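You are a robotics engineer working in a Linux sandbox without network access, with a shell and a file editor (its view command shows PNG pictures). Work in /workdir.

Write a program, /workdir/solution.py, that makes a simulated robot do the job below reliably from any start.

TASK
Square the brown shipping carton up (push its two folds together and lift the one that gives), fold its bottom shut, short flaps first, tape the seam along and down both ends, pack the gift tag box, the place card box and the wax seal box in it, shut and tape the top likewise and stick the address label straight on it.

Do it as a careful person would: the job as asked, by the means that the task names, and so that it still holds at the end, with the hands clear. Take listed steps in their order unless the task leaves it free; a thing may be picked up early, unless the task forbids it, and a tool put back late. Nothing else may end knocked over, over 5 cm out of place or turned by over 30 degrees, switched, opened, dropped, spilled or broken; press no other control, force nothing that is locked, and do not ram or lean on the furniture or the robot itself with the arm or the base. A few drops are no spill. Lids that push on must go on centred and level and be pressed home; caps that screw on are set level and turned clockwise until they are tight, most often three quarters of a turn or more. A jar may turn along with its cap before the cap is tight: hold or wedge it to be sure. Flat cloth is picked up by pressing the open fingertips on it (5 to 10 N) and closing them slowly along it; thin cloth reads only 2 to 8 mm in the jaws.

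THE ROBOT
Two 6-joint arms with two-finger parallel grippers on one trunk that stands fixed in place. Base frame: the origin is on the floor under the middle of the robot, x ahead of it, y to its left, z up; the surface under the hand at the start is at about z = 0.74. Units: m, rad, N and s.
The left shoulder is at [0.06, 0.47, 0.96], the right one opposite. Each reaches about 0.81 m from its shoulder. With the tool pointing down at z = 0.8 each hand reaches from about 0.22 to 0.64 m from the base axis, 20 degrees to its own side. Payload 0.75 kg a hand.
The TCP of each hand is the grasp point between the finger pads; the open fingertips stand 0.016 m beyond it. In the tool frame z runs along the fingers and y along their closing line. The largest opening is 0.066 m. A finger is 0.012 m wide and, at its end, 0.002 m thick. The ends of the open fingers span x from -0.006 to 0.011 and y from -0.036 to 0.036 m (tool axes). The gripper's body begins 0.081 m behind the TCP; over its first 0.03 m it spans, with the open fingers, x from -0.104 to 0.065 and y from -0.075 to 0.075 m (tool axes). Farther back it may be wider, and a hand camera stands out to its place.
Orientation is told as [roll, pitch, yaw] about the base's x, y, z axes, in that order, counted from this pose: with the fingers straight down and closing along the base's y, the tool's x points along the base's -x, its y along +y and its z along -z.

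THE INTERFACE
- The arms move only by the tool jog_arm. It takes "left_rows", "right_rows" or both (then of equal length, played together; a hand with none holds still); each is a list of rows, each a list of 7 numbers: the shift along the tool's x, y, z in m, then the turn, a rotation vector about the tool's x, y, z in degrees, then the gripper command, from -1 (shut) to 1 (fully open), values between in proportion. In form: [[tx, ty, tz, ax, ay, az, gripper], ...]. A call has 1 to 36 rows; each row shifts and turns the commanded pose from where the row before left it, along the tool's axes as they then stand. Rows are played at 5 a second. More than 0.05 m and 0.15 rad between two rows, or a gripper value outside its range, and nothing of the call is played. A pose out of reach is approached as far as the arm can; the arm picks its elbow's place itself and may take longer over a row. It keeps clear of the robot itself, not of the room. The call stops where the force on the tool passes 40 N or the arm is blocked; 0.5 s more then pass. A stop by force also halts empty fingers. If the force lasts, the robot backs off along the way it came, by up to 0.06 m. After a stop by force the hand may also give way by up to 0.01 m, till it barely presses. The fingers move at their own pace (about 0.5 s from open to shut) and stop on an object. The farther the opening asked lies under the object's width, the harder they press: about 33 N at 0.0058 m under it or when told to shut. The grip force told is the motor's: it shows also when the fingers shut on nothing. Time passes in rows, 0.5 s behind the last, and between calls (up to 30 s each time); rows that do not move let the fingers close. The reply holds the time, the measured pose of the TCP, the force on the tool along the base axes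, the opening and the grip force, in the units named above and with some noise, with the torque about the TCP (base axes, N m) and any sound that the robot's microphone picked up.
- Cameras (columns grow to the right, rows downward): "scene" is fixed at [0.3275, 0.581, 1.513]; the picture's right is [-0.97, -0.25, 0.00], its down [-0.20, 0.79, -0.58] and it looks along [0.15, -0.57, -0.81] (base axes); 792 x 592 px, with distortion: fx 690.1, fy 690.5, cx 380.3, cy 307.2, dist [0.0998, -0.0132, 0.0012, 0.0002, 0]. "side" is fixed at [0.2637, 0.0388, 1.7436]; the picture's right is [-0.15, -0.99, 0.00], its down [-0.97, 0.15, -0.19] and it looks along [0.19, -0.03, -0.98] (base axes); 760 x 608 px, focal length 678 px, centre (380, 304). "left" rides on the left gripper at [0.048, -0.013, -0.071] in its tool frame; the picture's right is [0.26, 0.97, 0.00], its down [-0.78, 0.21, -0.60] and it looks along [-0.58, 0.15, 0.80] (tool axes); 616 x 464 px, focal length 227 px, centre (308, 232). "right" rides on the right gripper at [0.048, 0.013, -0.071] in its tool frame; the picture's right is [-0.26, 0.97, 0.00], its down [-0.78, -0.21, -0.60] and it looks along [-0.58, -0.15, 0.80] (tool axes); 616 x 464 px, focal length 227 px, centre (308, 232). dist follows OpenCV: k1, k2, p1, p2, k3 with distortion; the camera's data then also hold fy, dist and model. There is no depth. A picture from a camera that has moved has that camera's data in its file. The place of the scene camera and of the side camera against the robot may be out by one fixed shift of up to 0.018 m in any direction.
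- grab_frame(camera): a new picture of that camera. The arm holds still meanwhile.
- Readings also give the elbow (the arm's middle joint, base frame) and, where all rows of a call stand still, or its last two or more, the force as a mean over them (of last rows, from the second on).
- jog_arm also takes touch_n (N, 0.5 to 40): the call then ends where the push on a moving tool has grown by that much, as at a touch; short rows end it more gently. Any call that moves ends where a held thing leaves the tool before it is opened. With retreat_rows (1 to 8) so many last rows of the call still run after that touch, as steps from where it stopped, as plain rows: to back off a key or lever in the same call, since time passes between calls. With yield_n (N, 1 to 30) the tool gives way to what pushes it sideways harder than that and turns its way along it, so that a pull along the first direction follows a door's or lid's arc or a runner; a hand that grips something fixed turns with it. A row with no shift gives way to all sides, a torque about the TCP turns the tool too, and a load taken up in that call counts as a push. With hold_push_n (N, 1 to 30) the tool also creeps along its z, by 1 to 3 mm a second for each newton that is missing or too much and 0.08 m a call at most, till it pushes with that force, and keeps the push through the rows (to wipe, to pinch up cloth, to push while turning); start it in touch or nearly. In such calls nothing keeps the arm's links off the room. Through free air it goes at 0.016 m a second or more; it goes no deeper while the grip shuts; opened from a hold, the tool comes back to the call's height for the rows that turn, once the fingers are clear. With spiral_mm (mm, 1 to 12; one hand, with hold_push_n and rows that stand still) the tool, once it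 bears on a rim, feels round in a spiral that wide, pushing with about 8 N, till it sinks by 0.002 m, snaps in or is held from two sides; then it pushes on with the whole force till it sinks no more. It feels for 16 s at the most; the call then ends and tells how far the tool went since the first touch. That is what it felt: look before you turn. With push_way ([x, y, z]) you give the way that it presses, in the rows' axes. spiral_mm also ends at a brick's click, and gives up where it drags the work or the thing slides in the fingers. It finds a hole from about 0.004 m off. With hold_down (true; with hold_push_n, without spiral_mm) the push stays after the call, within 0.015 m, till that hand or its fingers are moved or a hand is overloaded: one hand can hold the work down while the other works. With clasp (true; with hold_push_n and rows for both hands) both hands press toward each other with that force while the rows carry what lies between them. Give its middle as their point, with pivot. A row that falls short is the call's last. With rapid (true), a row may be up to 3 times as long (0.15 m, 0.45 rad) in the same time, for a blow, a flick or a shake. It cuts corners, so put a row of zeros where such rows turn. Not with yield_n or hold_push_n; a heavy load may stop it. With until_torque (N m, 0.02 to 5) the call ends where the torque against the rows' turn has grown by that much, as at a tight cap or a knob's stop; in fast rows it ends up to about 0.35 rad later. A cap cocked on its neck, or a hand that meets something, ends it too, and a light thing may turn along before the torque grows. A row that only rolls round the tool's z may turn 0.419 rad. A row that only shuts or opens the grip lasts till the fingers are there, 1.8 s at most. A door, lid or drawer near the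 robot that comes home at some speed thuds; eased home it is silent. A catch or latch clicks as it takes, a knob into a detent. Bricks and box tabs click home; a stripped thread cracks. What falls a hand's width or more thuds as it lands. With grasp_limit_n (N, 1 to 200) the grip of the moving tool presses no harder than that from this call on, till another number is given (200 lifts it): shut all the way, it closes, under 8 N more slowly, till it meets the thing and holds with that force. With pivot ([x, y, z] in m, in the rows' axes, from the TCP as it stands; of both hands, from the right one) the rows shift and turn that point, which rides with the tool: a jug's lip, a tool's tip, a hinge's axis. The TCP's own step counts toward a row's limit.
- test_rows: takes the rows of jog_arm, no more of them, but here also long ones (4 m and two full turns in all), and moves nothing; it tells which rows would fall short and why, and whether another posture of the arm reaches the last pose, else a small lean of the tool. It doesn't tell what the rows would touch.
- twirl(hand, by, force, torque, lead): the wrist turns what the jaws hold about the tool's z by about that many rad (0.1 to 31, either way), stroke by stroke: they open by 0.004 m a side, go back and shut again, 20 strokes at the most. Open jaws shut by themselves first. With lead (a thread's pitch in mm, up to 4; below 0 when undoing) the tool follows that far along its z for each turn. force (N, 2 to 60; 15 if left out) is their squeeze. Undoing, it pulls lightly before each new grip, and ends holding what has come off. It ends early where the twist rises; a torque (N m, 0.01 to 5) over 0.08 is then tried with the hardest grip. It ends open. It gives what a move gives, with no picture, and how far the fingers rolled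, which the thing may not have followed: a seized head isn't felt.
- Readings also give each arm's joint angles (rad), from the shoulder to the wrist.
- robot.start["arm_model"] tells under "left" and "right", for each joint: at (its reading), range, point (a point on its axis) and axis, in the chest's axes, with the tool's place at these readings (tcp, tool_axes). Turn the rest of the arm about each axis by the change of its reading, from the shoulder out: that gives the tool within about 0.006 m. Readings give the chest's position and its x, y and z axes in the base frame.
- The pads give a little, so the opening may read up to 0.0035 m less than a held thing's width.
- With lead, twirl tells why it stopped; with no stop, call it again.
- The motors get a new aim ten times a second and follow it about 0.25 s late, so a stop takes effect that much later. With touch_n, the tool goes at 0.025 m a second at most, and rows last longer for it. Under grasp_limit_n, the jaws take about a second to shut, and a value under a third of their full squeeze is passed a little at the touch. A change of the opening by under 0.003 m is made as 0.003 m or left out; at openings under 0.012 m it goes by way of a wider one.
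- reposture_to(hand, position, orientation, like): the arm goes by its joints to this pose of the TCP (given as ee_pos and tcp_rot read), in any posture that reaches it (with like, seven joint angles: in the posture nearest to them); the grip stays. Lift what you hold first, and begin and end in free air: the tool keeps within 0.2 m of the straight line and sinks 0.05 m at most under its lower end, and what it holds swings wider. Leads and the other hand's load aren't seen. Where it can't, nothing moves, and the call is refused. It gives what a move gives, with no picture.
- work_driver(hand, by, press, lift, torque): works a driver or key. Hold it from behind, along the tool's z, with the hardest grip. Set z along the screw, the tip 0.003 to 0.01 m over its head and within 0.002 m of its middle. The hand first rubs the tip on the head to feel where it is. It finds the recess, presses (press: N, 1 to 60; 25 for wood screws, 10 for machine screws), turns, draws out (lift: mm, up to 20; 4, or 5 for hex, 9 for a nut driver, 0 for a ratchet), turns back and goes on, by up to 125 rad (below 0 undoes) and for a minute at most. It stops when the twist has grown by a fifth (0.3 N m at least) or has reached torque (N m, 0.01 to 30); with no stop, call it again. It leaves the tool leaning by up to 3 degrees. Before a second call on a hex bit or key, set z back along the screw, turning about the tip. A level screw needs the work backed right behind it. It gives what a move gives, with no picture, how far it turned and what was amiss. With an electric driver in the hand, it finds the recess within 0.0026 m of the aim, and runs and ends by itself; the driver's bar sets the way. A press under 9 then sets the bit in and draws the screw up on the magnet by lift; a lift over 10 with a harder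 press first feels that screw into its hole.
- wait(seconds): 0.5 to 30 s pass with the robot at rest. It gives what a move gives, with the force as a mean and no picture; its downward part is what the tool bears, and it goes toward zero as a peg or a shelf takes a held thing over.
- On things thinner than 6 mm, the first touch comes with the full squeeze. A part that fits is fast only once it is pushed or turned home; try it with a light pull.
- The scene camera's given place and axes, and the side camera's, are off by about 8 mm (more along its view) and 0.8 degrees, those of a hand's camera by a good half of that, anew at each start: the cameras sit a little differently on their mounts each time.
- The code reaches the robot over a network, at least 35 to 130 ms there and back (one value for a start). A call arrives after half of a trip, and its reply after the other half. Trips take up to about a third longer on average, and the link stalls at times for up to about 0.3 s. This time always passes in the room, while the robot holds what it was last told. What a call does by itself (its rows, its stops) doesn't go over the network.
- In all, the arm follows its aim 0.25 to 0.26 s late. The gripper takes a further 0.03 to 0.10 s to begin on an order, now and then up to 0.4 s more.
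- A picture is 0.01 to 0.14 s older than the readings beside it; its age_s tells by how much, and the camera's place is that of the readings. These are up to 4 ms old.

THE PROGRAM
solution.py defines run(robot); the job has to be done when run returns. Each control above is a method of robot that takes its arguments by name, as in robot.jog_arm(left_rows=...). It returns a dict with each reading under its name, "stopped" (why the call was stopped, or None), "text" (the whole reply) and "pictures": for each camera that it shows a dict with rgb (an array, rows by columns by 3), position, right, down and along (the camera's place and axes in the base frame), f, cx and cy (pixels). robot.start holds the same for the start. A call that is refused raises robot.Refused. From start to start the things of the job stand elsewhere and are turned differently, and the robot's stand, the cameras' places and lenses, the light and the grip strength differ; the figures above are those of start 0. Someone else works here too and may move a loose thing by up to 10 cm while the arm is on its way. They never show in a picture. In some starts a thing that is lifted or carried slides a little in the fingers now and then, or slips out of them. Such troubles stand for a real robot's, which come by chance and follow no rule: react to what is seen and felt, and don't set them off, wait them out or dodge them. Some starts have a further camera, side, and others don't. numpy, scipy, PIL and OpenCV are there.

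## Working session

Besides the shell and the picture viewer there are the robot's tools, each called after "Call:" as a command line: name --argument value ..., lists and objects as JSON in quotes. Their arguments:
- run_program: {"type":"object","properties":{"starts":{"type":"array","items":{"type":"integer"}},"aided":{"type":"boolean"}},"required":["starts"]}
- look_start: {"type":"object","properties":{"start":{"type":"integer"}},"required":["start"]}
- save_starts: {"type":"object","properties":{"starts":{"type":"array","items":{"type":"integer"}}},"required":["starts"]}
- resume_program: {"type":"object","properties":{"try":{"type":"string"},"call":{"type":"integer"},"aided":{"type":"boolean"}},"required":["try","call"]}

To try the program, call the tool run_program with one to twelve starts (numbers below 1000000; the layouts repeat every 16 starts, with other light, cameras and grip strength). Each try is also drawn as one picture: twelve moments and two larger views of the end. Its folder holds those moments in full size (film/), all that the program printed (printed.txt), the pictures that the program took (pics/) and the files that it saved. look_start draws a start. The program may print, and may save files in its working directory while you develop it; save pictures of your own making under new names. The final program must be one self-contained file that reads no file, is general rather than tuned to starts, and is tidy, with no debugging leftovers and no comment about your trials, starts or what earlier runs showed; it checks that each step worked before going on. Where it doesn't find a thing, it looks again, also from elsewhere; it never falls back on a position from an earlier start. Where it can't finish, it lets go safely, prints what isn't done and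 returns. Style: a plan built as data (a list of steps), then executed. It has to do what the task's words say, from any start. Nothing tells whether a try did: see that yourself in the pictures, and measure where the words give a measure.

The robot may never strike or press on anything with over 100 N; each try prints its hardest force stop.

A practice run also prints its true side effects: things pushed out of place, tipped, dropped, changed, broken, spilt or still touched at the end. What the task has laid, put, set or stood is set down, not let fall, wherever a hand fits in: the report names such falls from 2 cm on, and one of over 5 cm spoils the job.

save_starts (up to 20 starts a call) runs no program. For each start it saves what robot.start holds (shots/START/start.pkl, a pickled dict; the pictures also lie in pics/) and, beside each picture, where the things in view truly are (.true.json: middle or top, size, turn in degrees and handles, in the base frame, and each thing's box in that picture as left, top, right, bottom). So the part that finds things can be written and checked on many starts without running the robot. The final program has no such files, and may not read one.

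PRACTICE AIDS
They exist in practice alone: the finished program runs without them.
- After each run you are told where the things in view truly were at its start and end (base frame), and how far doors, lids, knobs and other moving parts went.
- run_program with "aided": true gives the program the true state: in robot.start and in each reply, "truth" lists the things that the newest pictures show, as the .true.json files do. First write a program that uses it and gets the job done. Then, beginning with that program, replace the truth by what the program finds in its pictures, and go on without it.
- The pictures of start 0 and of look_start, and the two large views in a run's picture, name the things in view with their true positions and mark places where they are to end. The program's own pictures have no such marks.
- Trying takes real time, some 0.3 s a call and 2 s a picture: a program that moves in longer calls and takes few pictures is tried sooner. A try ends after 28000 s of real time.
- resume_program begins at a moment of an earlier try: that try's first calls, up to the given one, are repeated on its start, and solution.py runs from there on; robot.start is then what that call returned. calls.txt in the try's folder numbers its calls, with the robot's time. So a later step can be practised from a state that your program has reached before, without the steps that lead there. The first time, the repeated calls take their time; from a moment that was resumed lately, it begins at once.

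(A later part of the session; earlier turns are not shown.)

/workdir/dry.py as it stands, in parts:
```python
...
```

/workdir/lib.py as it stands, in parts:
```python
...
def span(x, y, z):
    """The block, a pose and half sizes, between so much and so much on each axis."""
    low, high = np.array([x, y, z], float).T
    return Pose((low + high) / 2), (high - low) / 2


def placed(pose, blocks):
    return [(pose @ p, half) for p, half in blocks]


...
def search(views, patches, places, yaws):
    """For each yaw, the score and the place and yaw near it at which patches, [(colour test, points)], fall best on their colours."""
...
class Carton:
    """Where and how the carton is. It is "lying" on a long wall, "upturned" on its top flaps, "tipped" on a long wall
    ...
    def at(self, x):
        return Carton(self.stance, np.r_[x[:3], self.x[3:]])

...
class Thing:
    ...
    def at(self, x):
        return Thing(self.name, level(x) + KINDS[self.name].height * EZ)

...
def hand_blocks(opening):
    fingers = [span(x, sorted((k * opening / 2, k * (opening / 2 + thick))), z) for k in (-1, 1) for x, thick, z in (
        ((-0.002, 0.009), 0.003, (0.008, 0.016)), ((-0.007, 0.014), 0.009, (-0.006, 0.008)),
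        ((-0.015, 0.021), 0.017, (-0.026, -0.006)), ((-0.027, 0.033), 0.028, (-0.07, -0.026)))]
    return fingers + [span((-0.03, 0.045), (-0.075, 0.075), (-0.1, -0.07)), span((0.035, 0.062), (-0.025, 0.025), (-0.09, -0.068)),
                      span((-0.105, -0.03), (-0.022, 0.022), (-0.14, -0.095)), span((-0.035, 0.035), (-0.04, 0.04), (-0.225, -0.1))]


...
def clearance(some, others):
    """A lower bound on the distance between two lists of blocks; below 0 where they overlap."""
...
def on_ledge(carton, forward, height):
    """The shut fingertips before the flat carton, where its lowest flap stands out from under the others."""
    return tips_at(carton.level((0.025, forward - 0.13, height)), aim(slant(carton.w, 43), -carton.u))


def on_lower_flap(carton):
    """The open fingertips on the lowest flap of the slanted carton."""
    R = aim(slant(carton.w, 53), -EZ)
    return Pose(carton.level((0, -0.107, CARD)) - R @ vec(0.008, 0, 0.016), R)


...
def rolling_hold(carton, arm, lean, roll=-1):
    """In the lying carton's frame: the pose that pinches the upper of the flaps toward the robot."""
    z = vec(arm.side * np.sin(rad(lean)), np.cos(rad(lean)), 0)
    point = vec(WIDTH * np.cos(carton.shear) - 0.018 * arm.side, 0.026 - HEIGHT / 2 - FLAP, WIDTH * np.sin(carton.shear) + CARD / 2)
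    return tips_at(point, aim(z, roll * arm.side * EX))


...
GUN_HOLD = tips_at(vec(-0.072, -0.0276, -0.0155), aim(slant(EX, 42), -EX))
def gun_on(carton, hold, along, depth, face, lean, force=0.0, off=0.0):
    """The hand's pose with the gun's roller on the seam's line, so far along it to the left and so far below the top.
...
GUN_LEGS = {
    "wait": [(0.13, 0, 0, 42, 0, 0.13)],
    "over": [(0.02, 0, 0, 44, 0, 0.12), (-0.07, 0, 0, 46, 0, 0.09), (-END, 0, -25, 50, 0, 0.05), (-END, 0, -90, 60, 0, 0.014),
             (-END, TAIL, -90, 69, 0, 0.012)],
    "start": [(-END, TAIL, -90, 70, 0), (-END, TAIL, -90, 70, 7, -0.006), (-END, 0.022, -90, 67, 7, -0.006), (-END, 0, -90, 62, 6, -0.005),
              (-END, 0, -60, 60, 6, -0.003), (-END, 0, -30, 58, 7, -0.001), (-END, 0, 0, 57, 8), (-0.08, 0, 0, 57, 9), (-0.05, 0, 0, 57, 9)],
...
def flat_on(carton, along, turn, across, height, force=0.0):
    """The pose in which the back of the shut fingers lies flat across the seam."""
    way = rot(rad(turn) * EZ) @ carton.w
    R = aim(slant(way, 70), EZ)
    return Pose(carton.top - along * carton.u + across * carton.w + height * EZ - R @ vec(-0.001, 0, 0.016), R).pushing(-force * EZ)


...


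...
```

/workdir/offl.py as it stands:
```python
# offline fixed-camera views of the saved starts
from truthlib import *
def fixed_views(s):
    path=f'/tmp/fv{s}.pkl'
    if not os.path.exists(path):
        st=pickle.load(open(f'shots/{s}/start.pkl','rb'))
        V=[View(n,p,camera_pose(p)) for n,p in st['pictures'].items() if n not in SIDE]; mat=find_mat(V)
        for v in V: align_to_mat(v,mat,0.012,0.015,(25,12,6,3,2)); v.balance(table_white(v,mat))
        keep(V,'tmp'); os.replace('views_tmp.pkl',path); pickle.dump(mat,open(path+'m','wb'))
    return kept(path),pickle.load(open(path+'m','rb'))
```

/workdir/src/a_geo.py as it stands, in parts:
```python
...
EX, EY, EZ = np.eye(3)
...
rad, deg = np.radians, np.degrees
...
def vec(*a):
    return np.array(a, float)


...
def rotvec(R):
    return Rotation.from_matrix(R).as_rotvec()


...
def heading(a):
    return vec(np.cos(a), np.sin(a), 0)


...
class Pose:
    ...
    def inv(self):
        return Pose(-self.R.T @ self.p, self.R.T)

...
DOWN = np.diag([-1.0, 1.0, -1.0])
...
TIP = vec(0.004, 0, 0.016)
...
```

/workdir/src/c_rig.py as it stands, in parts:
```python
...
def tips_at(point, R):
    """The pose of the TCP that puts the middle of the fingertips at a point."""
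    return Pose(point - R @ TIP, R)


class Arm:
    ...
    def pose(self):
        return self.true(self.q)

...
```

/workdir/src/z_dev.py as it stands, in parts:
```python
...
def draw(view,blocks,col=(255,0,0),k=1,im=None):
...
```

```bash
        raise Trouble("the short flaps have not stayed folded")


def fold_long_flaps(cell):
    """The left hand holds the short flaps down while the right one folds the near long flap over them; then the left
    one folds the far flap. Holding both, they slide the carton to a better site for taping if there is need."""
    left, right = cell.left, cell.right
    carton = cell.known("carton", *fold_states(cell.carton))
    hold = None
    if carton.flaps[1::2].min() < rad(80) or carton.flaps[0] < rad(25):
        left.grip, right.grip = 1.0, -1.0
        hold, helper = Way(left, [holding_path(carton, left)]), Way(right, [short_path(carton, right, 93, -0.02)])
        cell.approach("carton", hold, helper)
        cell.move({left: hold.path[2:-4], right: helper.path[2:]}, 0.08)
        cell.move({left: hold.path[-4:-2]}, 0.05)
        cell.move({right: [right.goal + 0.01 * EZ, right.goal + (0.07 * EZ + 0.06 * carton.u)]}, 0.1)
        cell.things["carton"] = Carton(carton.stance, np.r_[cell.carton.x[:4], np.where([1, 0, 1, 0], cell.carton.flaps, SQUARE)])
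    ways = []
    for arm, k in ((right, 0), (left, 2)):
        ways.append(pinching_way(cell.carton, arm, k, cell.obstacles("carton")) if arm is right or not hold else None)
        if ways[-1] is None:
            cell.move({left: hold.path[-2:]}, 0.1)
            ways[-1] = pinching_way(cell.carton, arm, k, cell.obstacles("carton"))
        if hold or arm is left:
            cell.begin(ways[-1])
        else:
            cell.approach("carton", ways[-1])
        cell.move({arm: ways[-1].path[2]}, 0.08)
        cell.pinch(arm)
        cell.move({arm: ways[-1].path[3:-3]}, 0.1)
        cell.things["carton"] = Carton(carton.stance, np.where(np.arange(8) == 4 + k, rad(78), cell.carton.x))
    cell.call("wait", seconds=5)
    cell.move({way.arm: way.path[-3:] for way in ways}, 0.1)
    carton = cell.carton.folded(42, 88, 42, 88)
    site, gain = best_site(cell, carton, standing_needs(carton) + taping_needs(cell, carton))
    cell.things["carton"] = carton
    if gain > 1.2:
        slide(cell, [left, right], carton, site, 2)
    cell.release([left, right], 0.02)
    cell.move({arm: backed(arm.goal, 0.05) for arm in (left, right)}, 0.1)
    flaps = cell.locate(cell.carton, *fold_states(cell.carton)[::2]).flaps
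    if flaps[::2].min() < rad(25) or flaps[1::2].min() < rad(78):
        raise Trouble("the long flaps have not stayed over the short ones")
'''
open(p,'w').write(s)
p='/workdir/src/l_tape.py'; s=open(p).read()
s+='''

def taping_needs(cell, carton):
    gun = [gun_on(carton, GUN_HOLD, *GUN_LEGS[leg][-1]) for leg in ("over", "along", "down")]
    hands = [(cell.left, pose) for pose in gun] + [(cell.right, flat_on(carton, 0.035, 0, across, 0)) for across in (0.014, -0.042)]
    return Needs(hands, [block for pose in gun for block in placed(pose @ GUN_HOLD.inv(), GUN.blocks)], taping=True)


def holder_way(cell, legs):
    """The way for the hand that holds the flaps shut, out of the way of the gun's arm, and its along and turn."""
    arm, carton, found = cell.right, cell.carton, []
    passing = [block for q, _ in legs["over"][-3:] + legs["start"][::2] for block in arm_blocks(cell.left, q)]
    for place in product((0.035, 0.015, 0.055), (0, -15, 15, 30)):
        way = Way(arm, [shutting_path(carton, *place) + [flat_on(carton, *place, -0.042, 0)]], cell.obstacles("carton"))
        if way.path:
            room = clearance(passing, arm_blocks(arm, arm.trace(way.path, way.q)[-2]))
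            found.append((min(0.02, room) + 0.05 * way.ease - 0.0002 * len(found), way, place))
    if not found:
        raise Trouble("the flaps are out of reach")
    return max(found, key=lambda f: f[0])[1:]


def tape_shares(carton, views):
    """How much tape shows along the seam and down the right and the left end."""
    def share(points, normal):
        points = carton.top + np.array(points) @ carton.level.R.T
        facing = [view for view in views if unit(view.pose.p - points.mean(0)) @ normal > 0.25]
        return max([agreement([view], is_tape, points).mean() for view in facing], default=0)

    seam = [(along, across, 0) for along in np.arange(-0.09, 0.091, 0.01) for across in (-0.012, 0.012)]
    ends = [[(k * END, across, -depth) for depth in (0.01, 0.016, 0.022) for across in (-0.01, 0, 0.01)] for k in (1, -1)]
    return share(seam, EZ), share(ends[0], carton.u), share(ends[1], -carton.u)


def run_tape(cell):
    """The right hand holds the flaps shut and then backs the carton, while the left one runs the gun up the right end,
    along the seam and down the left end, and tilts it till the blade cuts."""
    left, right = cell.left, cell.right
    cell.travel({left: gun_legs(cell.carton, left, left.hold)[0]["wait"][0][0]})
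    cell.check_hold(left)
    right.grip = -1.0
    holder, place = holder_way(cell, gun_legs(cell.carton, left, left.hold)[0])
    cell.approach("carton", holder)
    right.point = vec(-0.008, 0, -0.002)
    cell.move({right: holder.path[2:-1]}, 0.05)
    carton, support = cell.carton.folded(90, 90, 90, 90).fitted(cell.views(), WIDE)
    legs, askew = gun_legs(carton, left, left.hold)
    if support < SEEN or askew > 2.5:
        raise Trouble("the carton is not shut, or not where the gun can be run over it")
    cell.things["carton"] = carton
    cell.glide({left: legs["over"][:-2]}, 0.15)
    cell.settle(left)
    cell.glide({left: legs["over"][-2:]}, 0.08)
    cell.glide({left: legs["start"]}, 0.033)
    cell.move({right: [flat_on(carton, *place, across, 0, force) for across, force in ((0.012, 3), (-0.042, 3), (-0.042, 8))]}, 0.08)
    cell.glide({left: legs["along"]}, 0.05)
    cell.move({right: right.goal + 0.04 * EZ}, 0.1)
    right.point, right.grip = TIP, 1.0
    stop = Way(right, [[backstop(carton, 0.04) + 0.07 * EZ, backstop(carton, 0.015), backstop(carton, 0, 1)]])
    cell.begin(stop)
    cell.move({right: stop.path[2]}, 0.04)
    cell.glide({left: legs["edge"]}, 0.03)
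    cell.glide({left: legs["down"], right: [(right.aim, -force * carton.u) for force in (2, 5)]}, 0.03)
    for tilt in legs["cut"]:
        cell.glide({left: [tilt]}, 0.06)
        if "snap" in cell.reply.get("heard", ""):
            break
    cell.glide({left: legs["away"][:1], right: [(right.aim, np.zeros(3))]}, 0.06)
    cell.glide({left: legs["away"][1:]}, 0.12)
    cell.move({right: stop.path[1::-1]})


def tape_seam(cell):
    """Takes the gun, tapes the seam, puts the gun back and looks at the tape."""
    left = cell.left
    carton = cell.known("carton", cell.carton.folded(42, 88, 42, 88), cell.carton.folded(90, 90, 90, 90))
    if carton.flaps[::2].max() < rad(65) and best_site(cell, carton, standing_needs(carton) + taping_needs(cell, carton))[1] > 2.5:
        if left.carried:
            put_back(cell, left)
        fold_long_flaps(cell)
    if not left.carried:
        take(cell, left, "tape gun", [(GUN_HOLD, rad(lean) * EX) for lean in (0, 7, -7, 13, -13, 19, -19)], 0.047, 200)
    run_tape(cell)
    put_back(cell, left)
    cell.watch(cell.carton.top)
    views = cell.views()
    carton = cell.locate(cell.carton, cell.carton.folded(42, 88, 42, 88), views=views)
    if carton.flaps.min() < rad(80) or min(tape_shares(carton, views)) < 0.3:
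        raise Trouble("the tape does not run along the seam and down both ends")
'''
s=s.replace('''"cut": [(END, TAIL - 0.005, 90, 44, 6, -0.003), (END, TAIL - 0.005, 90, 55, 6, -0.003)],''','''"cut": [(END, TAIL - 0.005, 90, lean, 6, -0.003) for lean in (39, 44, 50, 56)],''')
open(p,'w').write(s)

p='/workdir/src/d_models.py'; s=open(p).read()
s=s.replace('''def find(views, guesses, places, yaws):
    """Looks for a thing, in any of the guessed states, at these places and yaws. Returns the best fit and its support."""
    found = [(score, guess.at(x)) for guess in guesses for score, x in search(views, guess.patches(), places, yaws)]
    return max((thing.fitted(views, WIDE) for _, thing in sorted(found, key=lambda f: -f[0])[:4]), key=lambda fit: fit[1])''','''def find(views, guesses, places):
    """Looks for a thing, in any of the guessed states, at these places. Returns the best fit and its support."""
    found = [(score, guess.at(x)) for guess in guesses for score, x in search(views, guess.patches(), places, guess.yaws)]
    return max((thing.fitted(views, WIDE) for _, thing in sorted(found, key=lambda f: -f[0])[:6]), key=lambda fit: fit[1])''')
s=s.replace("key=lambda found: -found[0])[:4]:","key=lambda found: -found[0])[:6]:")
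s=s.replace('''    flaps that are toward the robot or up: lower or near, right, upper or far, and left."""
''','''    flaps that are toward the robot or up: lower or near, right, upper or far, and left."""
    name, yaws = "carton", rad(np.arange(-130, -29, 20))
''')
s=s.replace('''    """A rigid thing's parts with the gates of their edges, its patches of colour, its blocks and how high its frame lies."""

    def __init__(self, parts, patches, blocks, height, loose=0.001):
        self.parts, self.patches, self.blocks, self.height, self.loose = parts, patches, blocks, height, loose
''','''    """A rigid thing's parts with the gates of their edges, its patches of colour, its blocks, how high its frame lies and
    how surely so, the yaws at which it is sought, its width in the fingers and its mass."""

    def __init__(self, parts=(), patches=(), blocks=(), height=0.0, loose=0.001, yaws=range(0, 360, 20), width=0.0, mass=0.0):
        self.parts, self.patches, self.blocks, self.height, self.loose = parts, patches, list(blocks), height, loose
        self.yaws, self.width, self.mass = rad(yaws), width, mass
''')
s=s.replace("[block], size[2] / 2 + 0.005, 0.004)","[block], size[2] / 2 + 0.005, 0.004,\n                range(0, 180, 30), size[0] - 0.002, 0.05)")
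s=s.replace("(Pose(ROLLER), vec(0.012, 0.012, 0.029))], 0.029)","(Pose(ROLLER), vec(0.012, 0.012, 0.029))],\n           0.029, width=0.021, mass=0.4)")
s=s.replace("(white_edge, corners([span((-0.025, 0.025), (-0.083, -0.007), (0.0754, 0.0756))]))","(white_edge, corners([SHEET]))")
s=s.replace("[HOUSING], 0)\n","[HOUSING])\nNOTHING = Kind()\n")
s=s.replace('''Kind([], [], [span((-0.11, 0.11), (-0.11, 0.11), (0, 0.008))], 0)''','''Kind(blocks=[span((-0.11, 0.11), (-0.11, 0.11), (0, 0.008))])''')
s=s.replace('''Kind([(white_edge, corners([(Pose(), SHEET[1])]))], [], [], 0)''','''Kind([(white_edge, corners([(Pose(), SHEET[1])]))])''')
s=s.replace("        self.name, self.pose = name, pose\n        self.x","        self.name, self.pose, self.yaws = name, pose, KINDS[name].yaws\n        self.x")
open(p,'w').write(s)
p='/workdir/src/c_rig.py'; s=open(p).read()
s=s.replace('''        self.held, self.load = [], (0.0, np.zeros(3))   # the blocks of what it holds; their mass and its place
''','''        self.carried, self.hold, self.grasp, self.pinching = None, Pose(), None, False
        self.held, self.load = [], (0.0, np.zeros(3))   # the blocks of what it carries; their mass and its place
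''')
open(p,'w').write(s)
p='/workdir/src/a_geo.py'; s=open(p).read()
s=s.replace("import cv2\n","from contextlib import suppress\nfrom itertools import product\n\nimport cv2\n",1)
open(p,'w').write(s)
E
cat > src/m_label.py <<'E'
# ---------------------------------------------------------------- the address label

def label_axes(ahead, slope, swing, roll):
    """The hand's axes with the label's end between the pads: it runs ahead and down, and the hand is swung in its plane."""
    R = aim(slant(ahead, slope), roll * np.cross(ahead, EZ))
    return rot(roll * rad(swing) * R[:, 1]) @ R


def label_place(carton):
    """The label's frame on the near top flap, along the seam."""
    return Pose(carton.top - 0.04 * carton.w, carton.level.R @ rot(-SQUARE * EZ))


def laying_path(carton, swing, roll):
    """The label's far end comes down first and the rest follows it; then the fingers draw back."""
    steps = ((-0.013, 0.09), (-0.013, 0.055), (-0.013, 0.04), (-0.0244, 0.009), (-0.045, 0.009), (-0.06, 0.012), (-0.08, 0.04))
    return [tips_at(label_place(carton)((0, along, height)), label_axes(carton.u, 55, swing, roll)) for along, height in steps]


def smoothing_path(carton, lean):
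    """The fingertips press the label's far end, its middle and its near end."""
    def press(along, force, height):
        touch = pressing(label_place(carton)(along * EY), EZ, aim(slant(-carton.u, lean), -carton.u))
        return [touch + height * EZ, touch, touch.pushing(-force * EZ), touch, touch + height * EZ]

    far, middle, near = press(0.028, 6, 0.012), press(0.003, 9, 0.008), press(-0.026, 6, 0.025)
    return [far[0] + (0.05 * EZ + 0.01 * carton.u)] + far + middle + [middle[1] + 0.025 * EZ] + near + [near[-1] + 0.04 * EZ]


def take_label(cell):
    """The left hand pinches the label's free end and peels it off the feeder."""
    arm, feeder = cell.left, cell.known("label feeder")
    ahead, arm.grip, paths = feeder.pose.R[:, 1], grip_for(0.03), []
    options = [(slope, swing, roll) for swing in (0, -25, 25) for slope in (55, 45) for roll in (1, -1)
               if Way(arm, [laying_path(cell.carton, swing, roll)]).ease > 0.1]
    for option in options:
        grasp = tips_at(feeder.pose((0, -0.072, 0.0765)), label_axes(ahead, *option))
        paths.append([grasp + (0.06 * EZ - 0.03 * ahead), grasp + -0.028 * ahead, grasp, grasp + 0.006 * EZ,
                      grasp + (0.03 * EZ - 0.01 * ahead), grasp + 0.09 * EZ])
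    way = Way(arm, paths, cell.obstacles("label feeder"))
    cell.approach("label feeder", way)
    cell.move({arm: way.path[2]}, 0.04)
    arm.grip = -1.0
    cell.move({arm: way.path[3]}, 0.008)
    cell.stay([arm], 3)
    cell.move({arm: way.path[4:]}, 0.04)
    cell.label_hold = options[way.choice][1:]
    ribbon = arm.pose([(x, 0, z) for x in (-0.004, 0.004, 0.012) for z in (0.02, 0.024, 0.028)])
    if agreement([cell.look("left")], is_white, ribbon).mean() < 0.2:
        raise Trouble("the label is not in the fingers")
    cell.carry(arm, "label")


def stick_label(cell):
    """The left hand lays the label on the top; the right one presses it on, and holds it while the left one lets go."""
    left, right = cell.left, cell.right
    carton = cell.known("carton")
    if not left.carried:
        take_label(cell)
    lay = Way(left, [laying_path(carton, *cell.label_hold)])
    cell.approach("carton", lay)
    cell.move({left: lay.path[2:4]}, 0.03)
    right.grip = grip_for(0.02)
    press = Way(right, [smoothing_path(cell.carton, lean) for lean in (12, 22, 32, 42)])
    cell.begin(press)
    cell.move({right: press.path[2:9]}, 0.035)
    cell.release([left], 0.012)
    cell.move({left: lay.path[4:]}, 0.03)
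    cell.move({right: press.path[9:]}, 0.04)
    cell.watch(carton.top)
    views = cell.views()
    carton = cell.locate(cell.carton, views=views)
    label, support = Thing("label", label_place(carton)).fitted(views, WIDE)
    if support < SEEN or label.pose.gap(label_place(carton))[1] > rad(10):
        raise Trouble("the label does not lie straight on the top")
E
cat > src/y_plan.py <<'E'
# ---------------------------------------------------------------- the job

PLAN = [
    ("set the cameras and the arms against the mat", calibrate),
    ("find the things", survey),
    ("lift the flat carton's fold", lift_fold),
    ("square the carton up", bend_square),
    ("stand it with its bottom up", roll_up, "upturned"),
    ("fold the bottom's short flaps", fold_short_flaps),
    ("fold the bottom's long flaps", fold_long_flaps),
    ("tape the bottom", tape_seam),
    ("tip the carton over", tip_over),
    ("stand it upright", roll_up, "upright"),
    *((f"pack the {name}", pack, name) for name in BOXES),
    ("fold the top's short flaps", fold_short_flaps),
    ("fold the top's long flaps", fold_long_flaps),
    ("tape the top", tape_seam),
    ("stick the address label on", stick_label),
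]
TRIES = 4


def attempt(cell, text, step, *arguments):
    """Carries a step out, anew after any trouble. Returns whether it came off."""
    for _ in range(TRIES):
        try:
            step(cell, *arguments)
            return True
        except (Trouble, cell.robot.Refused) as trouble:
            print(f"Trying to {text}: {trouble}")
            with suppress(Trouble, cell.robot.Refused):
                cell.recover()
    return False


def leave(cell):
    """Sets down what is still carried, and takes the hands clear."""
    for arm in cell.arms.values():
        if arm.carried in cell.things:
            put_back(cell, arm)
    if cell.things:
        cell.travel({arm: parked(arm) for arm in cell.arms.values()})


def run(robot):
    cell = Cell(robot)
    failed = next((k for k, step in enumerate(PLAN) if not attempt(cell, *step)), None)
    attempt(cell, "take the hands clear", leave)
    print("The job is done." if failed is None else "Not done: " + "; ".join(text for text, *_ in PLAN[failed:]) + ".")
E
cat > dry.py <<'E'
# kinematic dry run of the whole plan on saved layouts: arms reach their aim exactly, perception returns what is expected
import sys,os,io,pickle,time
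import lib
from lib import *
from functools import partial
W=pickle.load(open(os.environ.get('W','/workdir/worlds16.pkl'),'rb')); START=pickle.load(open('/workdir/shots/15/start.pkl','rb'))
class Refused(Exception): pass
class Fake:
    start=START; Refused=Refused; t=0
    def rep(s):
        r=dict(stopped=None,text='',t=round(s.t,1),heard='')
        for h,a in s.cell.arms.items():
            p=forward(h,a.aim); r[h+'_ee_pos']=p.p; r[h+'_tcp_rot']=Rotation.from_matrix(p.R@DOWN).as_euler('xyz')
            r[h+'_joint angles']=np.insert(a.aim,2,0); r[h+'_finger_gap']=s.width; r[h+'_wrist_force']=[0,0,0]
        return r
    def jog_arm(s,**k): s.t+=0.6+0.2*len(k.get('left_rows') or k.get('right_rows')); return s.rep()
    def wait(s,seconds): s.t+=seconds; return s.rep()
    def reposture_to(s,**k): return s.rep()
class Dry(Cell):
    def look(s,n): s.pics+=1
    def views(s,*n): s.pics+=len(n) or 4; return [0]
    def spot(s,views,guesses,within=0): return guesses[0],0.9
    def approach(s,name,*ways):
        if name in KINDS: s.robot.width=KINDS[name].width
        s.target=name; super().approach(name,*ways)
    def play(s,tracks,**o):
        n=max(len(t) for t in tracks.values()); fixed=s.obstacles('carton','board',s.target)
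        for k in list(range(0,n,3))+[n-1]:
            qs={a:(tracks[a][min(k,len(tracks[a])-1)][0] if a in tracks else a.aim) for a in s.arms.values()}; B={a:arm_blocks(a,q) for a,q in qs.items()}
            for a in tracks:
                q=qs[a]; note(s,'q3'+a.hand[0],deg(q[2])); note(s,'lim',deg(min((q-Q_LOW).min(),(Q_HIGH-q).min()))); note(s,'body',1e3*clearance(B[a][:-1],fixed[:1])); note(s,'obst',1e3*clearance(B[a],fixed[1:]))
            note(s,'arms',1e3*clearance(B[s.left],B[s.right]))
        super().play(tracks,**o)
def note(s,k,v): s.low[k]=min(s.low.get(k,1e9),v)
Carton.fitted=lambda s,*a:(s,0.9); Thing.fitted=lambda s,*a:(s,0.9)
lib.seen_inside=lambda *a:True; lib.tape_shares=lambda *a:(1,1,1); lib.agreement=lambda *a:np.ones(1)
for f in ('slide','push_slanted'):
    def wrapd(f,g):
        def h(cell,*a,**k): cell.tags.append(f if f=='slide' else f'push{a[1]:.2f}'); return g(cell,*a,**k)
        return h
    setattr(lib,f,wrapd(f,getattr(lib,f)))
_gl=lib.gun_legs
def gl(c,a,h): r=_gl(c,a,h); note(CELL[0],'-askew',-r[1]*10); return r
lib.gun_legs=gl; CELL=[None]
WARN=dict(q3l=41,q3r=41,lim=6,body=8,obst=4,arms=6); WARN['-askew']=-15
def dry(s,verbose):
    w=W[s]; robot=Fake(); robot.width=0; cell=robot.cell=CELL[0]=Dry(robot); cell.mat=w['mat']; cell.pics=0; cell.target=None
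    for a in cell.arms.values(): a.aim=a.q=parked(a); a.command=forward(a.hand,a.aim)
    cell.things={n:Carton('lying',x) if n=='carton' else Thing(n).at(x) for n,x in w.items() if n!='mat'}
    b=np.array([w[n] for n in BOXES]); cell.things['board']=Thing('board').at(np.r_[b[:,:2].mean(0),b[0,2]])
    out=[]; t=time.time()
    for k,(text,step,*args) in list(enumerate(PLAN+[('leave',leave)]))[2:]:
        cell.low={}; cell.tags=[]; err=None
        try: step(cell,*args)
        except Trouble as e:
            import traceback; err=f'{e} @'+'<'.join(f'{f.name}:{f.lineno}' for f in traceback.extract_tb(sys.exc_info()[2])[:0:-1][:4])
        bad=' '.join(f'{n}={v:.0f}' for n,v in cell.low.items() if v<WARN[n] or verbose)
        c=cell.carton.x; where=f'({c[0]:.2f},{c[1]:.2f},{deg(c[2]):.0f})' if cell.tags or step is roll_up else ''
        if bad or err or where: out.append(f'{k}:{step.__name__[:10]}{where}{"".join("+"+t for t in cell.tags)} {bad}'+(f' FAIL {err}' if err else ''))
        if err: break
    return f'#{s} t={robot.t:.0f} p={cell.pics} cpu={time.time()-t:.0f} '+(' | ' if not verbose else '\n').join(out)
if __name__=='__main__':
    from multiprocessing import Pool
    S=[int(a) for a in sys.argv[1:] if a[0]!='-'] or list(W)
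    with Pool(2) as p:
        for r in p.imap(partial(dry,verbose='-v' in sys.argv),S): print(r,flush=True)
E
sed -i 's/^def run(robot):\n    sys/XX/' src/z_dev.py; ./mk; OMP_NUM_THREADS=1 python3 dry.py 15 -v
```

```text
#15 t=597 p=189 cpu=11 2:lift_fold(0.46,0.05,-95)+slide q3l=71 lim=22 body=-0 obst=8 q3r=91 arms=88
3:bend_squar(0.45,-0.02,-95)+push0.07 q3l=47 lim=11 body=-6 obst=-8 arms=56 q3r=98
4:roll_up(0.39,0.05,-80) q3l=68 lim=31 body=15 obst=132 arms=112 q3r=108
5:fold_short q3l=110 lim=37 body=120 obst=101 q3r=75 arms=60
6:fold_long_ q3l=67 lim=21 body=76 obst=29 q3r=76 arms=1
7:tape_seam q3l=57 lim=18 body=16 obst=-5 arms=0 -askew=-8 q3r=56
8:tip_over q3l=111 lim=12 body=48 obst=18 q3r=63 arms=199
9:roll_up(0.41,0.00,-85) q3l=59 lim=27 body=15 obst=71 arms=99 q3r=97
10:pack q3r=43 lim=13 body=165 obst=24 arms=129
11:pack q3r=55 lim=15 body=167 obst=23 arms=159
12:pack q3r=54 lim=15 body=171 obst=108 arms=130
13:fold_short(0.42,0.04,-80)+slide q3l=86 lim=28 body=140 obst=43 q3r=54 arms=60
14:fold_long_ q3l=57 lim=13 body=92 obst=-34 q3r=80 arms=6
15:tape_seam q3l=57 lim=12 body=15 obst=-8 arms=0 -askew=-12 q3r=60
16:stick_labe q3l=110 lim=21 body=16 obst=19 arms=15 q3r=49
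17:leave q3l=100 lim=26 body=208 obst=259 q3r=100 arms=222
```

```bash
cd /workdir
cat > t.py <<'E'
from offl import *
ims=[]
for s in (8,15):
  V,mat=fixed_views(s)
  for v in V:
    im=draw(v,[span((-0.2, 0.175), (-0.36, 0.36), (0.5, 0.84))],(0,0,255)); im=draw(v,[span((0.0, 0.15), (-0.36, 0.36), (0.74, 0.8))],(0,255,0),im=im)
    ims.append(cv2.resize(np.uint8(255*(im/255)**0.6),(760,600)))
cv2.imwrite('v/a.png',np.vstack([np.hstack(ims[:2]),np.hstack(ims[2:4])]))
E
python3 t.py; grep -h "meet the" runs/*/out.txt | cut -c1-220 | head
```

```text
[30]   >> ["left hand out of reach, approached as far as the arm can: row 2 (row 2: the arm would meet the robot's body; short by 0.02 m and 0.0 rad)"]
[31]   >> ["left hand out of reach, approached as far as the arm can: row 1 (row 1: the arm would meet the robot's body; short by 0.023 m and 0.0 rad)"]
[32]   >> ["left hand out of reach, approached as far as the arm can: row 1 (row 1: the arm would meet the robot's body; short by 0.005 m and 0.0 rad)"]
```

View /workdir/v/a.png

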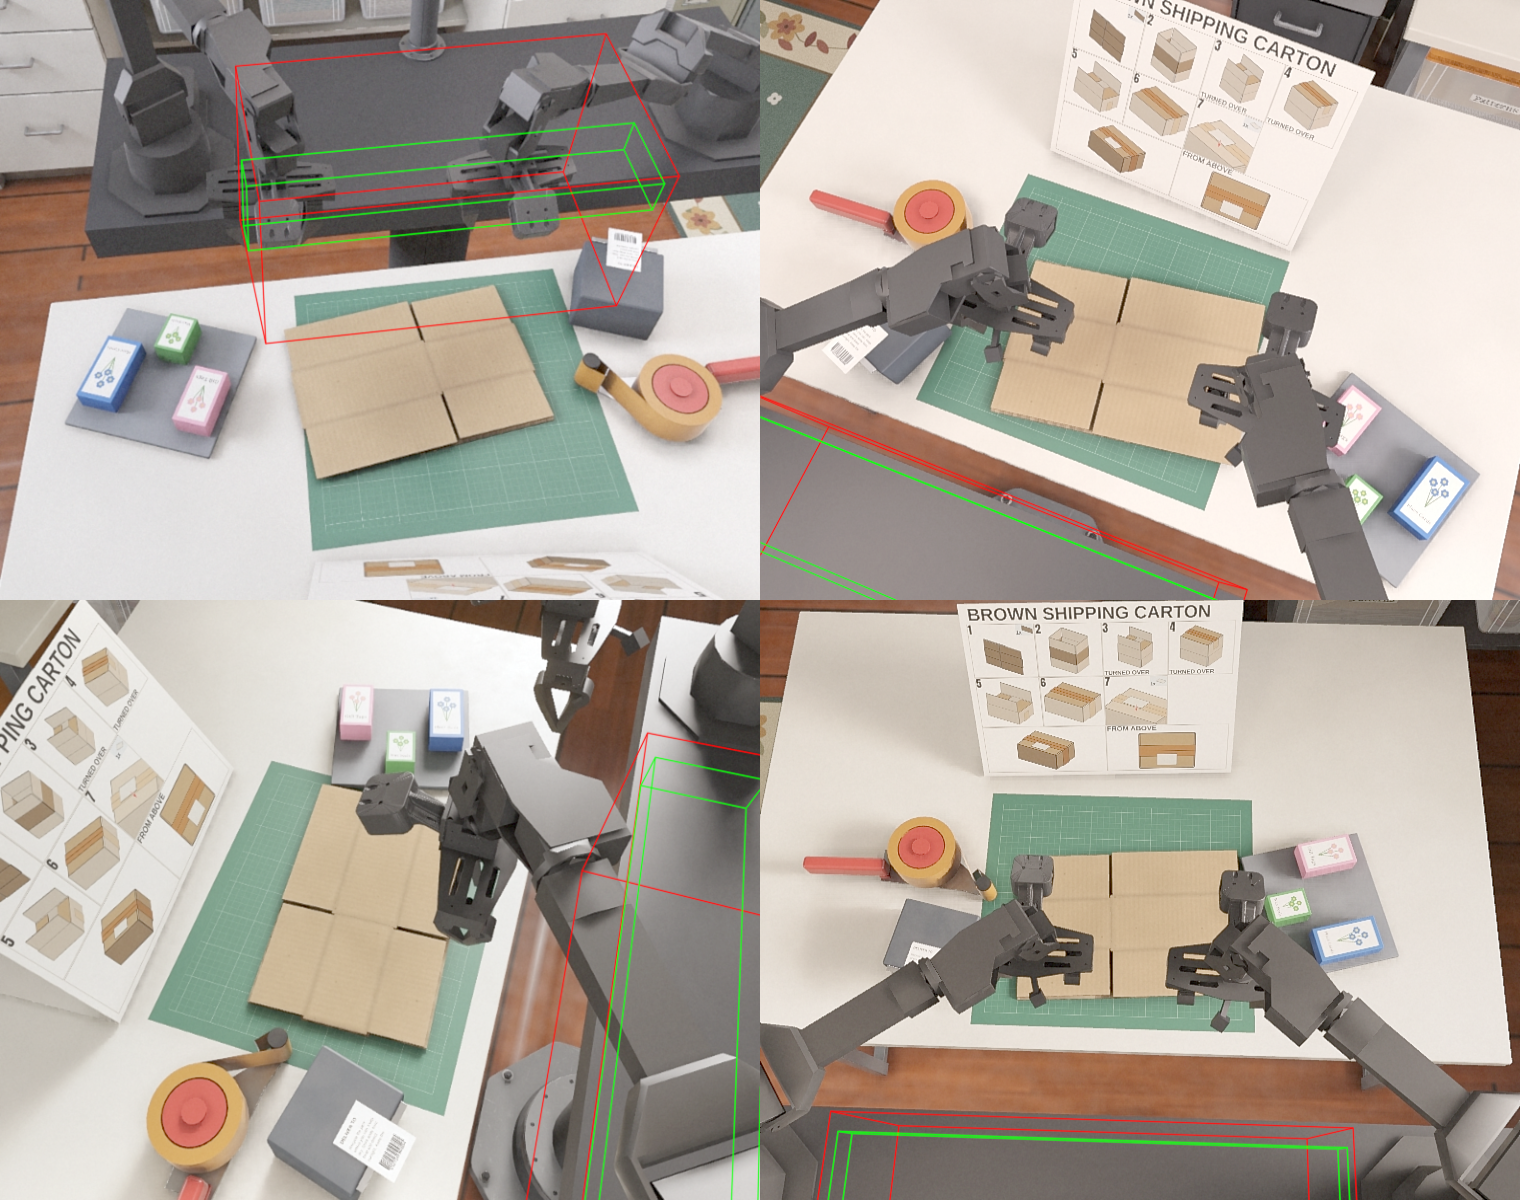

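```bash
cd /workdir && cat > e.py <<'E'
import re
def main(cell):
    L=cell.left; R=cell.right; r=cell.robot._r
    slab=[span((-0.2,0.18),(-0.6,0.6),(0.77,0.83))]
    c=Carton('lying',(0.5,0.05,rad(-90),rad(86))); up=Carton('upright',(0.47,0.03,rad(-78),rad(90)))
    tests=[('ledge',L,on_ledge(c,0,0.005),-1),('pin',L,on_lower_flap(c),1),('pin-70',L,on_lower_flap(c.at((0.5,0.05,rad(-70)))),1),('roll25',L,c.pose@rolling_hold(c,L,25),0.2),('roll25low',L,c.pose@rolling_hold(c,L,25)+-0.02*EZ,0.2),
      ('label55',L,tips_at(vec(0.4,0.25,0.8165),label_axes(heading(-0.3),55,0,1)),0),('label55b',L,tips_at(vec(0.4,0.25,0.8165),label_axes(heading(-0.3),55,0,-1)),0),('label45',L,tips_at(vec(0.4,0.25,0.8165),label_axes(heading(-0.3),45,0,1)),0),
      ('flat_on',R,flat_on(up,0.035,0,-0.042,0),-1),('flat_on15',R,flat_on(up,0.035,15,-0.042,0),-1),('vertical',R,tips_at(vec(0.36,-0.1,0.76),DOWN),1),('gun',L,gun_on(up,GUN_HOLD,*GUN_LEGS['over'][-1]),0)]
    for name,a,P,g in tests:
        a.grip=g; step=a.command.inv()@P; rows=[[*map(float,step.p),*map(float,deg(rotvec(step.R))),g]]+[[*map(float,P.R.T@(-0.006*EX)),0,0,0,g]]*35
        t=r.test_rows(**{a.hand+'_rows':rows})['text']; m=re.search(r'row (\d+): the arm would meet',t)
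        if not m: print(name,t[:300]); continue
        k=int(m.group(1)); Q=P+(-0.006*(k-1.5)*EX); B=placed(Q,hand_blocks(0.034+0.032*g)); cl=[clearance([b],slab) for b in B]
        print(name,k,'tip x',round(Q(TIP)[0],3),'clear',round(min(cl)*1e3),'block',np.argmin(cl),np.round(np.array(cl[-4:])*1e3), t[:100] if k<3 else '')
E
./mk e.py
```

```text
(no output)
```

Call:
run_program --starts '[15]' --aided true

```text
start 15: the program ran to its end; ended at 1 s after 12 calls; force stops 0; side effects: none; picture: runs/068_start15/film.png
truly, at the start (base frame, m): brown shipping carton middle [0.482, 0.034, 0.742], turned -87.0 degrees; gift tag box middle [0.605, -0.354, 0.764], turned -165.0 degrees; brown shipping carton inside top [0.443, 0.032, 0.818], turned -87.0 degrees; place card box middle [0.462, -0.381, 0.763], turned -165.0 degrees; wax seal box middle [0.513, -0.29, 0.766], turned -165.0 degrees; address label middle [0.383, 0.266, 0.815], turned -103.0 degrees; brown shipping carton left bottom flap middle [0.401, 0.06, 0.748], turned to 0.0 degrees (shut 90.0, open 0.0); brown shipping carton front bottom flap middle [0.399, 0.029, 0.742], turned to 0.0 degrees (shut 90.0, open 0.0); brown shipping carton left wall middle [0.481, 0.064, 0.748], turned to 2.0 degrees (shut 90.0, open 0.0); label feeder middle [0.427, 0.256, 0.777], turned -103.0 degrees; brown shipping carton back bottom flap middle [0.406, -0.12, 0.751], turned to 0.0 degrees (shut 90.0, open 0.0); brown shipping carton left top flap middle [0.561, 0.068, 0.748], turned to 0.0 degrees (shut 90.0, open 0.0); brown shipping carton front top flap middle [0.566, 0.038, 0.742], turned to 0.0 degrees (shut 90.0, open 0.0); brown shipping carton back wall middle [0.49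, -0.116, 0.751], turned to 178.0 degrees (shut 90.0, open 0.0); brown shipping carton back top flap middle [0.574, -0.112, 0.751], turned to 0.0 degrees (shut 90.0, open 0.0); red tape gun middle [0.58, 0.33, 0.769], turned -90.0 degrees
truly, at the end (base frame, m): brown shipping carton middle [0.482, 0.034, 0.742], turned -87.0 degrees; gift tag box middle [0.605, -0.354, 0.764], turned -165.0 degrees; brown shipping carton inside top [0.443, 0.032, 0.818], turned -87.0 degrees; place card box middle [0.462, -0.381, 0.763], turned -165.0 degrees; wax seal box middle [0.513, -0.29, 0.766], turned -165.0 degrees; address label middle [0.383, 0.266, 0.815], turned -103.0 degrees; brown shipping carton left bottom flap middle [0.401, 0.06, 0.748], turned to 0.0 degrees (shut 90.0, open 0.0); brown shipping carton front bottom flap middle [0.399, 0.029, 0.742], turned to 0.0 degrees (shut 90.0, open 0.0); brown shipping carton left wall middle [0.481, 0.064, 0.748], turned to 2.0 degrees (shut 90.0, open 0.0); label feeder middle [0.427, 0.256, 0.777], turned -103.0 degrees; brown shipping carton back bottom flap middle [0.406, -0.12, 0.751], turned to 0.0 degrees (shut 90.0, open 0.0); brown shipping carton left top flap middle [0.561, 0.068, 0.748], turned to 0.0 degrees (shut 90.0, open 0.0); brown shipping carton front top flap middle [0.566, 0.038, 0.742], turned to 0.0 degrees (shut 90.0, open 0.0); brown shipping carton back wall middle [0.49, -0.116, 0.751], turned to 178.0 degrees (shut 90.0, open 0.0); brown shipping carton back top flap middle [0.574, -0.112, 0.751], turned to 0.0 degrees (shut 90.0, open 0.0); red tape gun middle [0.58, 0.33, 0.769], turned -90.0 degrees
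truly, parts that move: brown shipping carton left bottom flap turns from 90 (shut) to 0 (open) degrees: 0 at the start, 0 to 0 on the way, 0 at the end; brown shipping carton front bottom flap turns from 90 (shut) to 0 (open) degrees: 0 at the start, 0 to 0 on the way, 0 at the end; brown shipping carton left wall turns from 90 (shut) to 0 (open) degrees: 2 at the start, 2 to 2 on the way, 2 at the end; brown shipping carton back bottom flap turns from 90 (shut) to 0 (open) degrees: 0 at the start, 0 to 0 on the way, 0 at the end; brown shipping carton left top flap turns from 90 (shut) to 0 (open) degrees: 0 at the start, 0 to 0 on the way, 0 at the end; brown shipping carton front top flap turns from 90 (shut) to 0 (open) degrees: 0 at the start, 0 to 0 on the way, 0 at the end; brown shipping carton back wall turns from 90 (shut) to 0 (open) degrees: 178 at the start, 178 to 178 on the way, 178 at the end; brown shipping carton back top flap turns from 90 (shut) to 0 (open) degrees: 0 at the start, 0 to 0 on the way, 0 at the end
```

```bash
cd /workdir && W=330 ./last
```

```text
## runs/068_start15
ledge 12 tip x 0.307 clear -7 block 8 [-7. 36. 13. -5.] 
pin 11 tip x 0.338 clear -2 block 11 [41. 39. 63. -2.] 
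pin-70 15 tip x 0.321 clear -16 block 11 [  5.  20.  52. -16.] 
roll25 21 tip x 0.288 clear -10 block 8 [-10.  40.  43.  25.] 
roll25low 21 tip x 0.288 clear -12 block 8 [-12.  25.  23.   5.] 
label55 left hand would fall short: row 1, 2, 3, 4, 5, 6, 7, 8, 9, 10, 11, 12, 13, 14, 15, 16, 17, 18, 19, 20, 21, 22, 23, 24, 25, 26, 27, 28, 29, 30, 31, 32, 33, 34, 35, 36 (row 1: joint 6 at its end (1 is at the shoulder); short by 0.071 m and 0.419 rad; no clear posture reaches the last pose from here)
label55b 16 tip x 0.313 clear -9 block 8 [-9. 49. 32. 22.] 
label45 left hand would fall short: row 1, 2, 3, 4, 5, 6, 7, 8, 9, 10, 11, 12, 13, 14, 15, 16, 17, 18, 19, 20, 21, 22, 23, 24, 25, 26, 27, 28, 29, 30, 31, 32, 33, 34, 35, 36 (row 1: joint 6 at its end (1 is at the shoulder); short by 0.044 m and 0.244 rad; no clear posture reaches the last pose from here)
flat_on right hand would fall short: row 1, 2, 3, 4, 5, 6, 7, 8, 9, 10, 11, 12, 13, 14, 15, 16, 17, 18, 19, 20, 21, 22, 23, 24, 25, 26, 27, 28, 29, 30, 31, 32, 33, 34, 35, 36 (row 1: joint 6 at its end (1 is at the shoulder); short by 0.133 m and 1.239 rad; no clear posture reaches the last pose from here; 
flat_on15 right hand would fall short: row 1, 2, 3, 4, 5, 6, 7, 8, 9, 10, 11, 12, 13, 14, 15, 16, 17, 18, 19, 20, 21, 22, 23, 24, 25, 26, 27, 28, 29, 30, 31, 32, 33, 34, 35, 36 (row 1: joint 4 at its end (1 is at the shoulder); short by 0.094 m and 0.838 rad; no clear posture reaches the last pose from here; 
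vertical 29 tip x 0.195 clear -14 block 3 [16. 14. 49. 46.] 
gun left hand would fall short: row 1, 2, 3, 4, 5, 6 (row 1: the arm is stretched; short by 0.15 m and 2.077 rad; another posture of the arm reaches the last pose)
```

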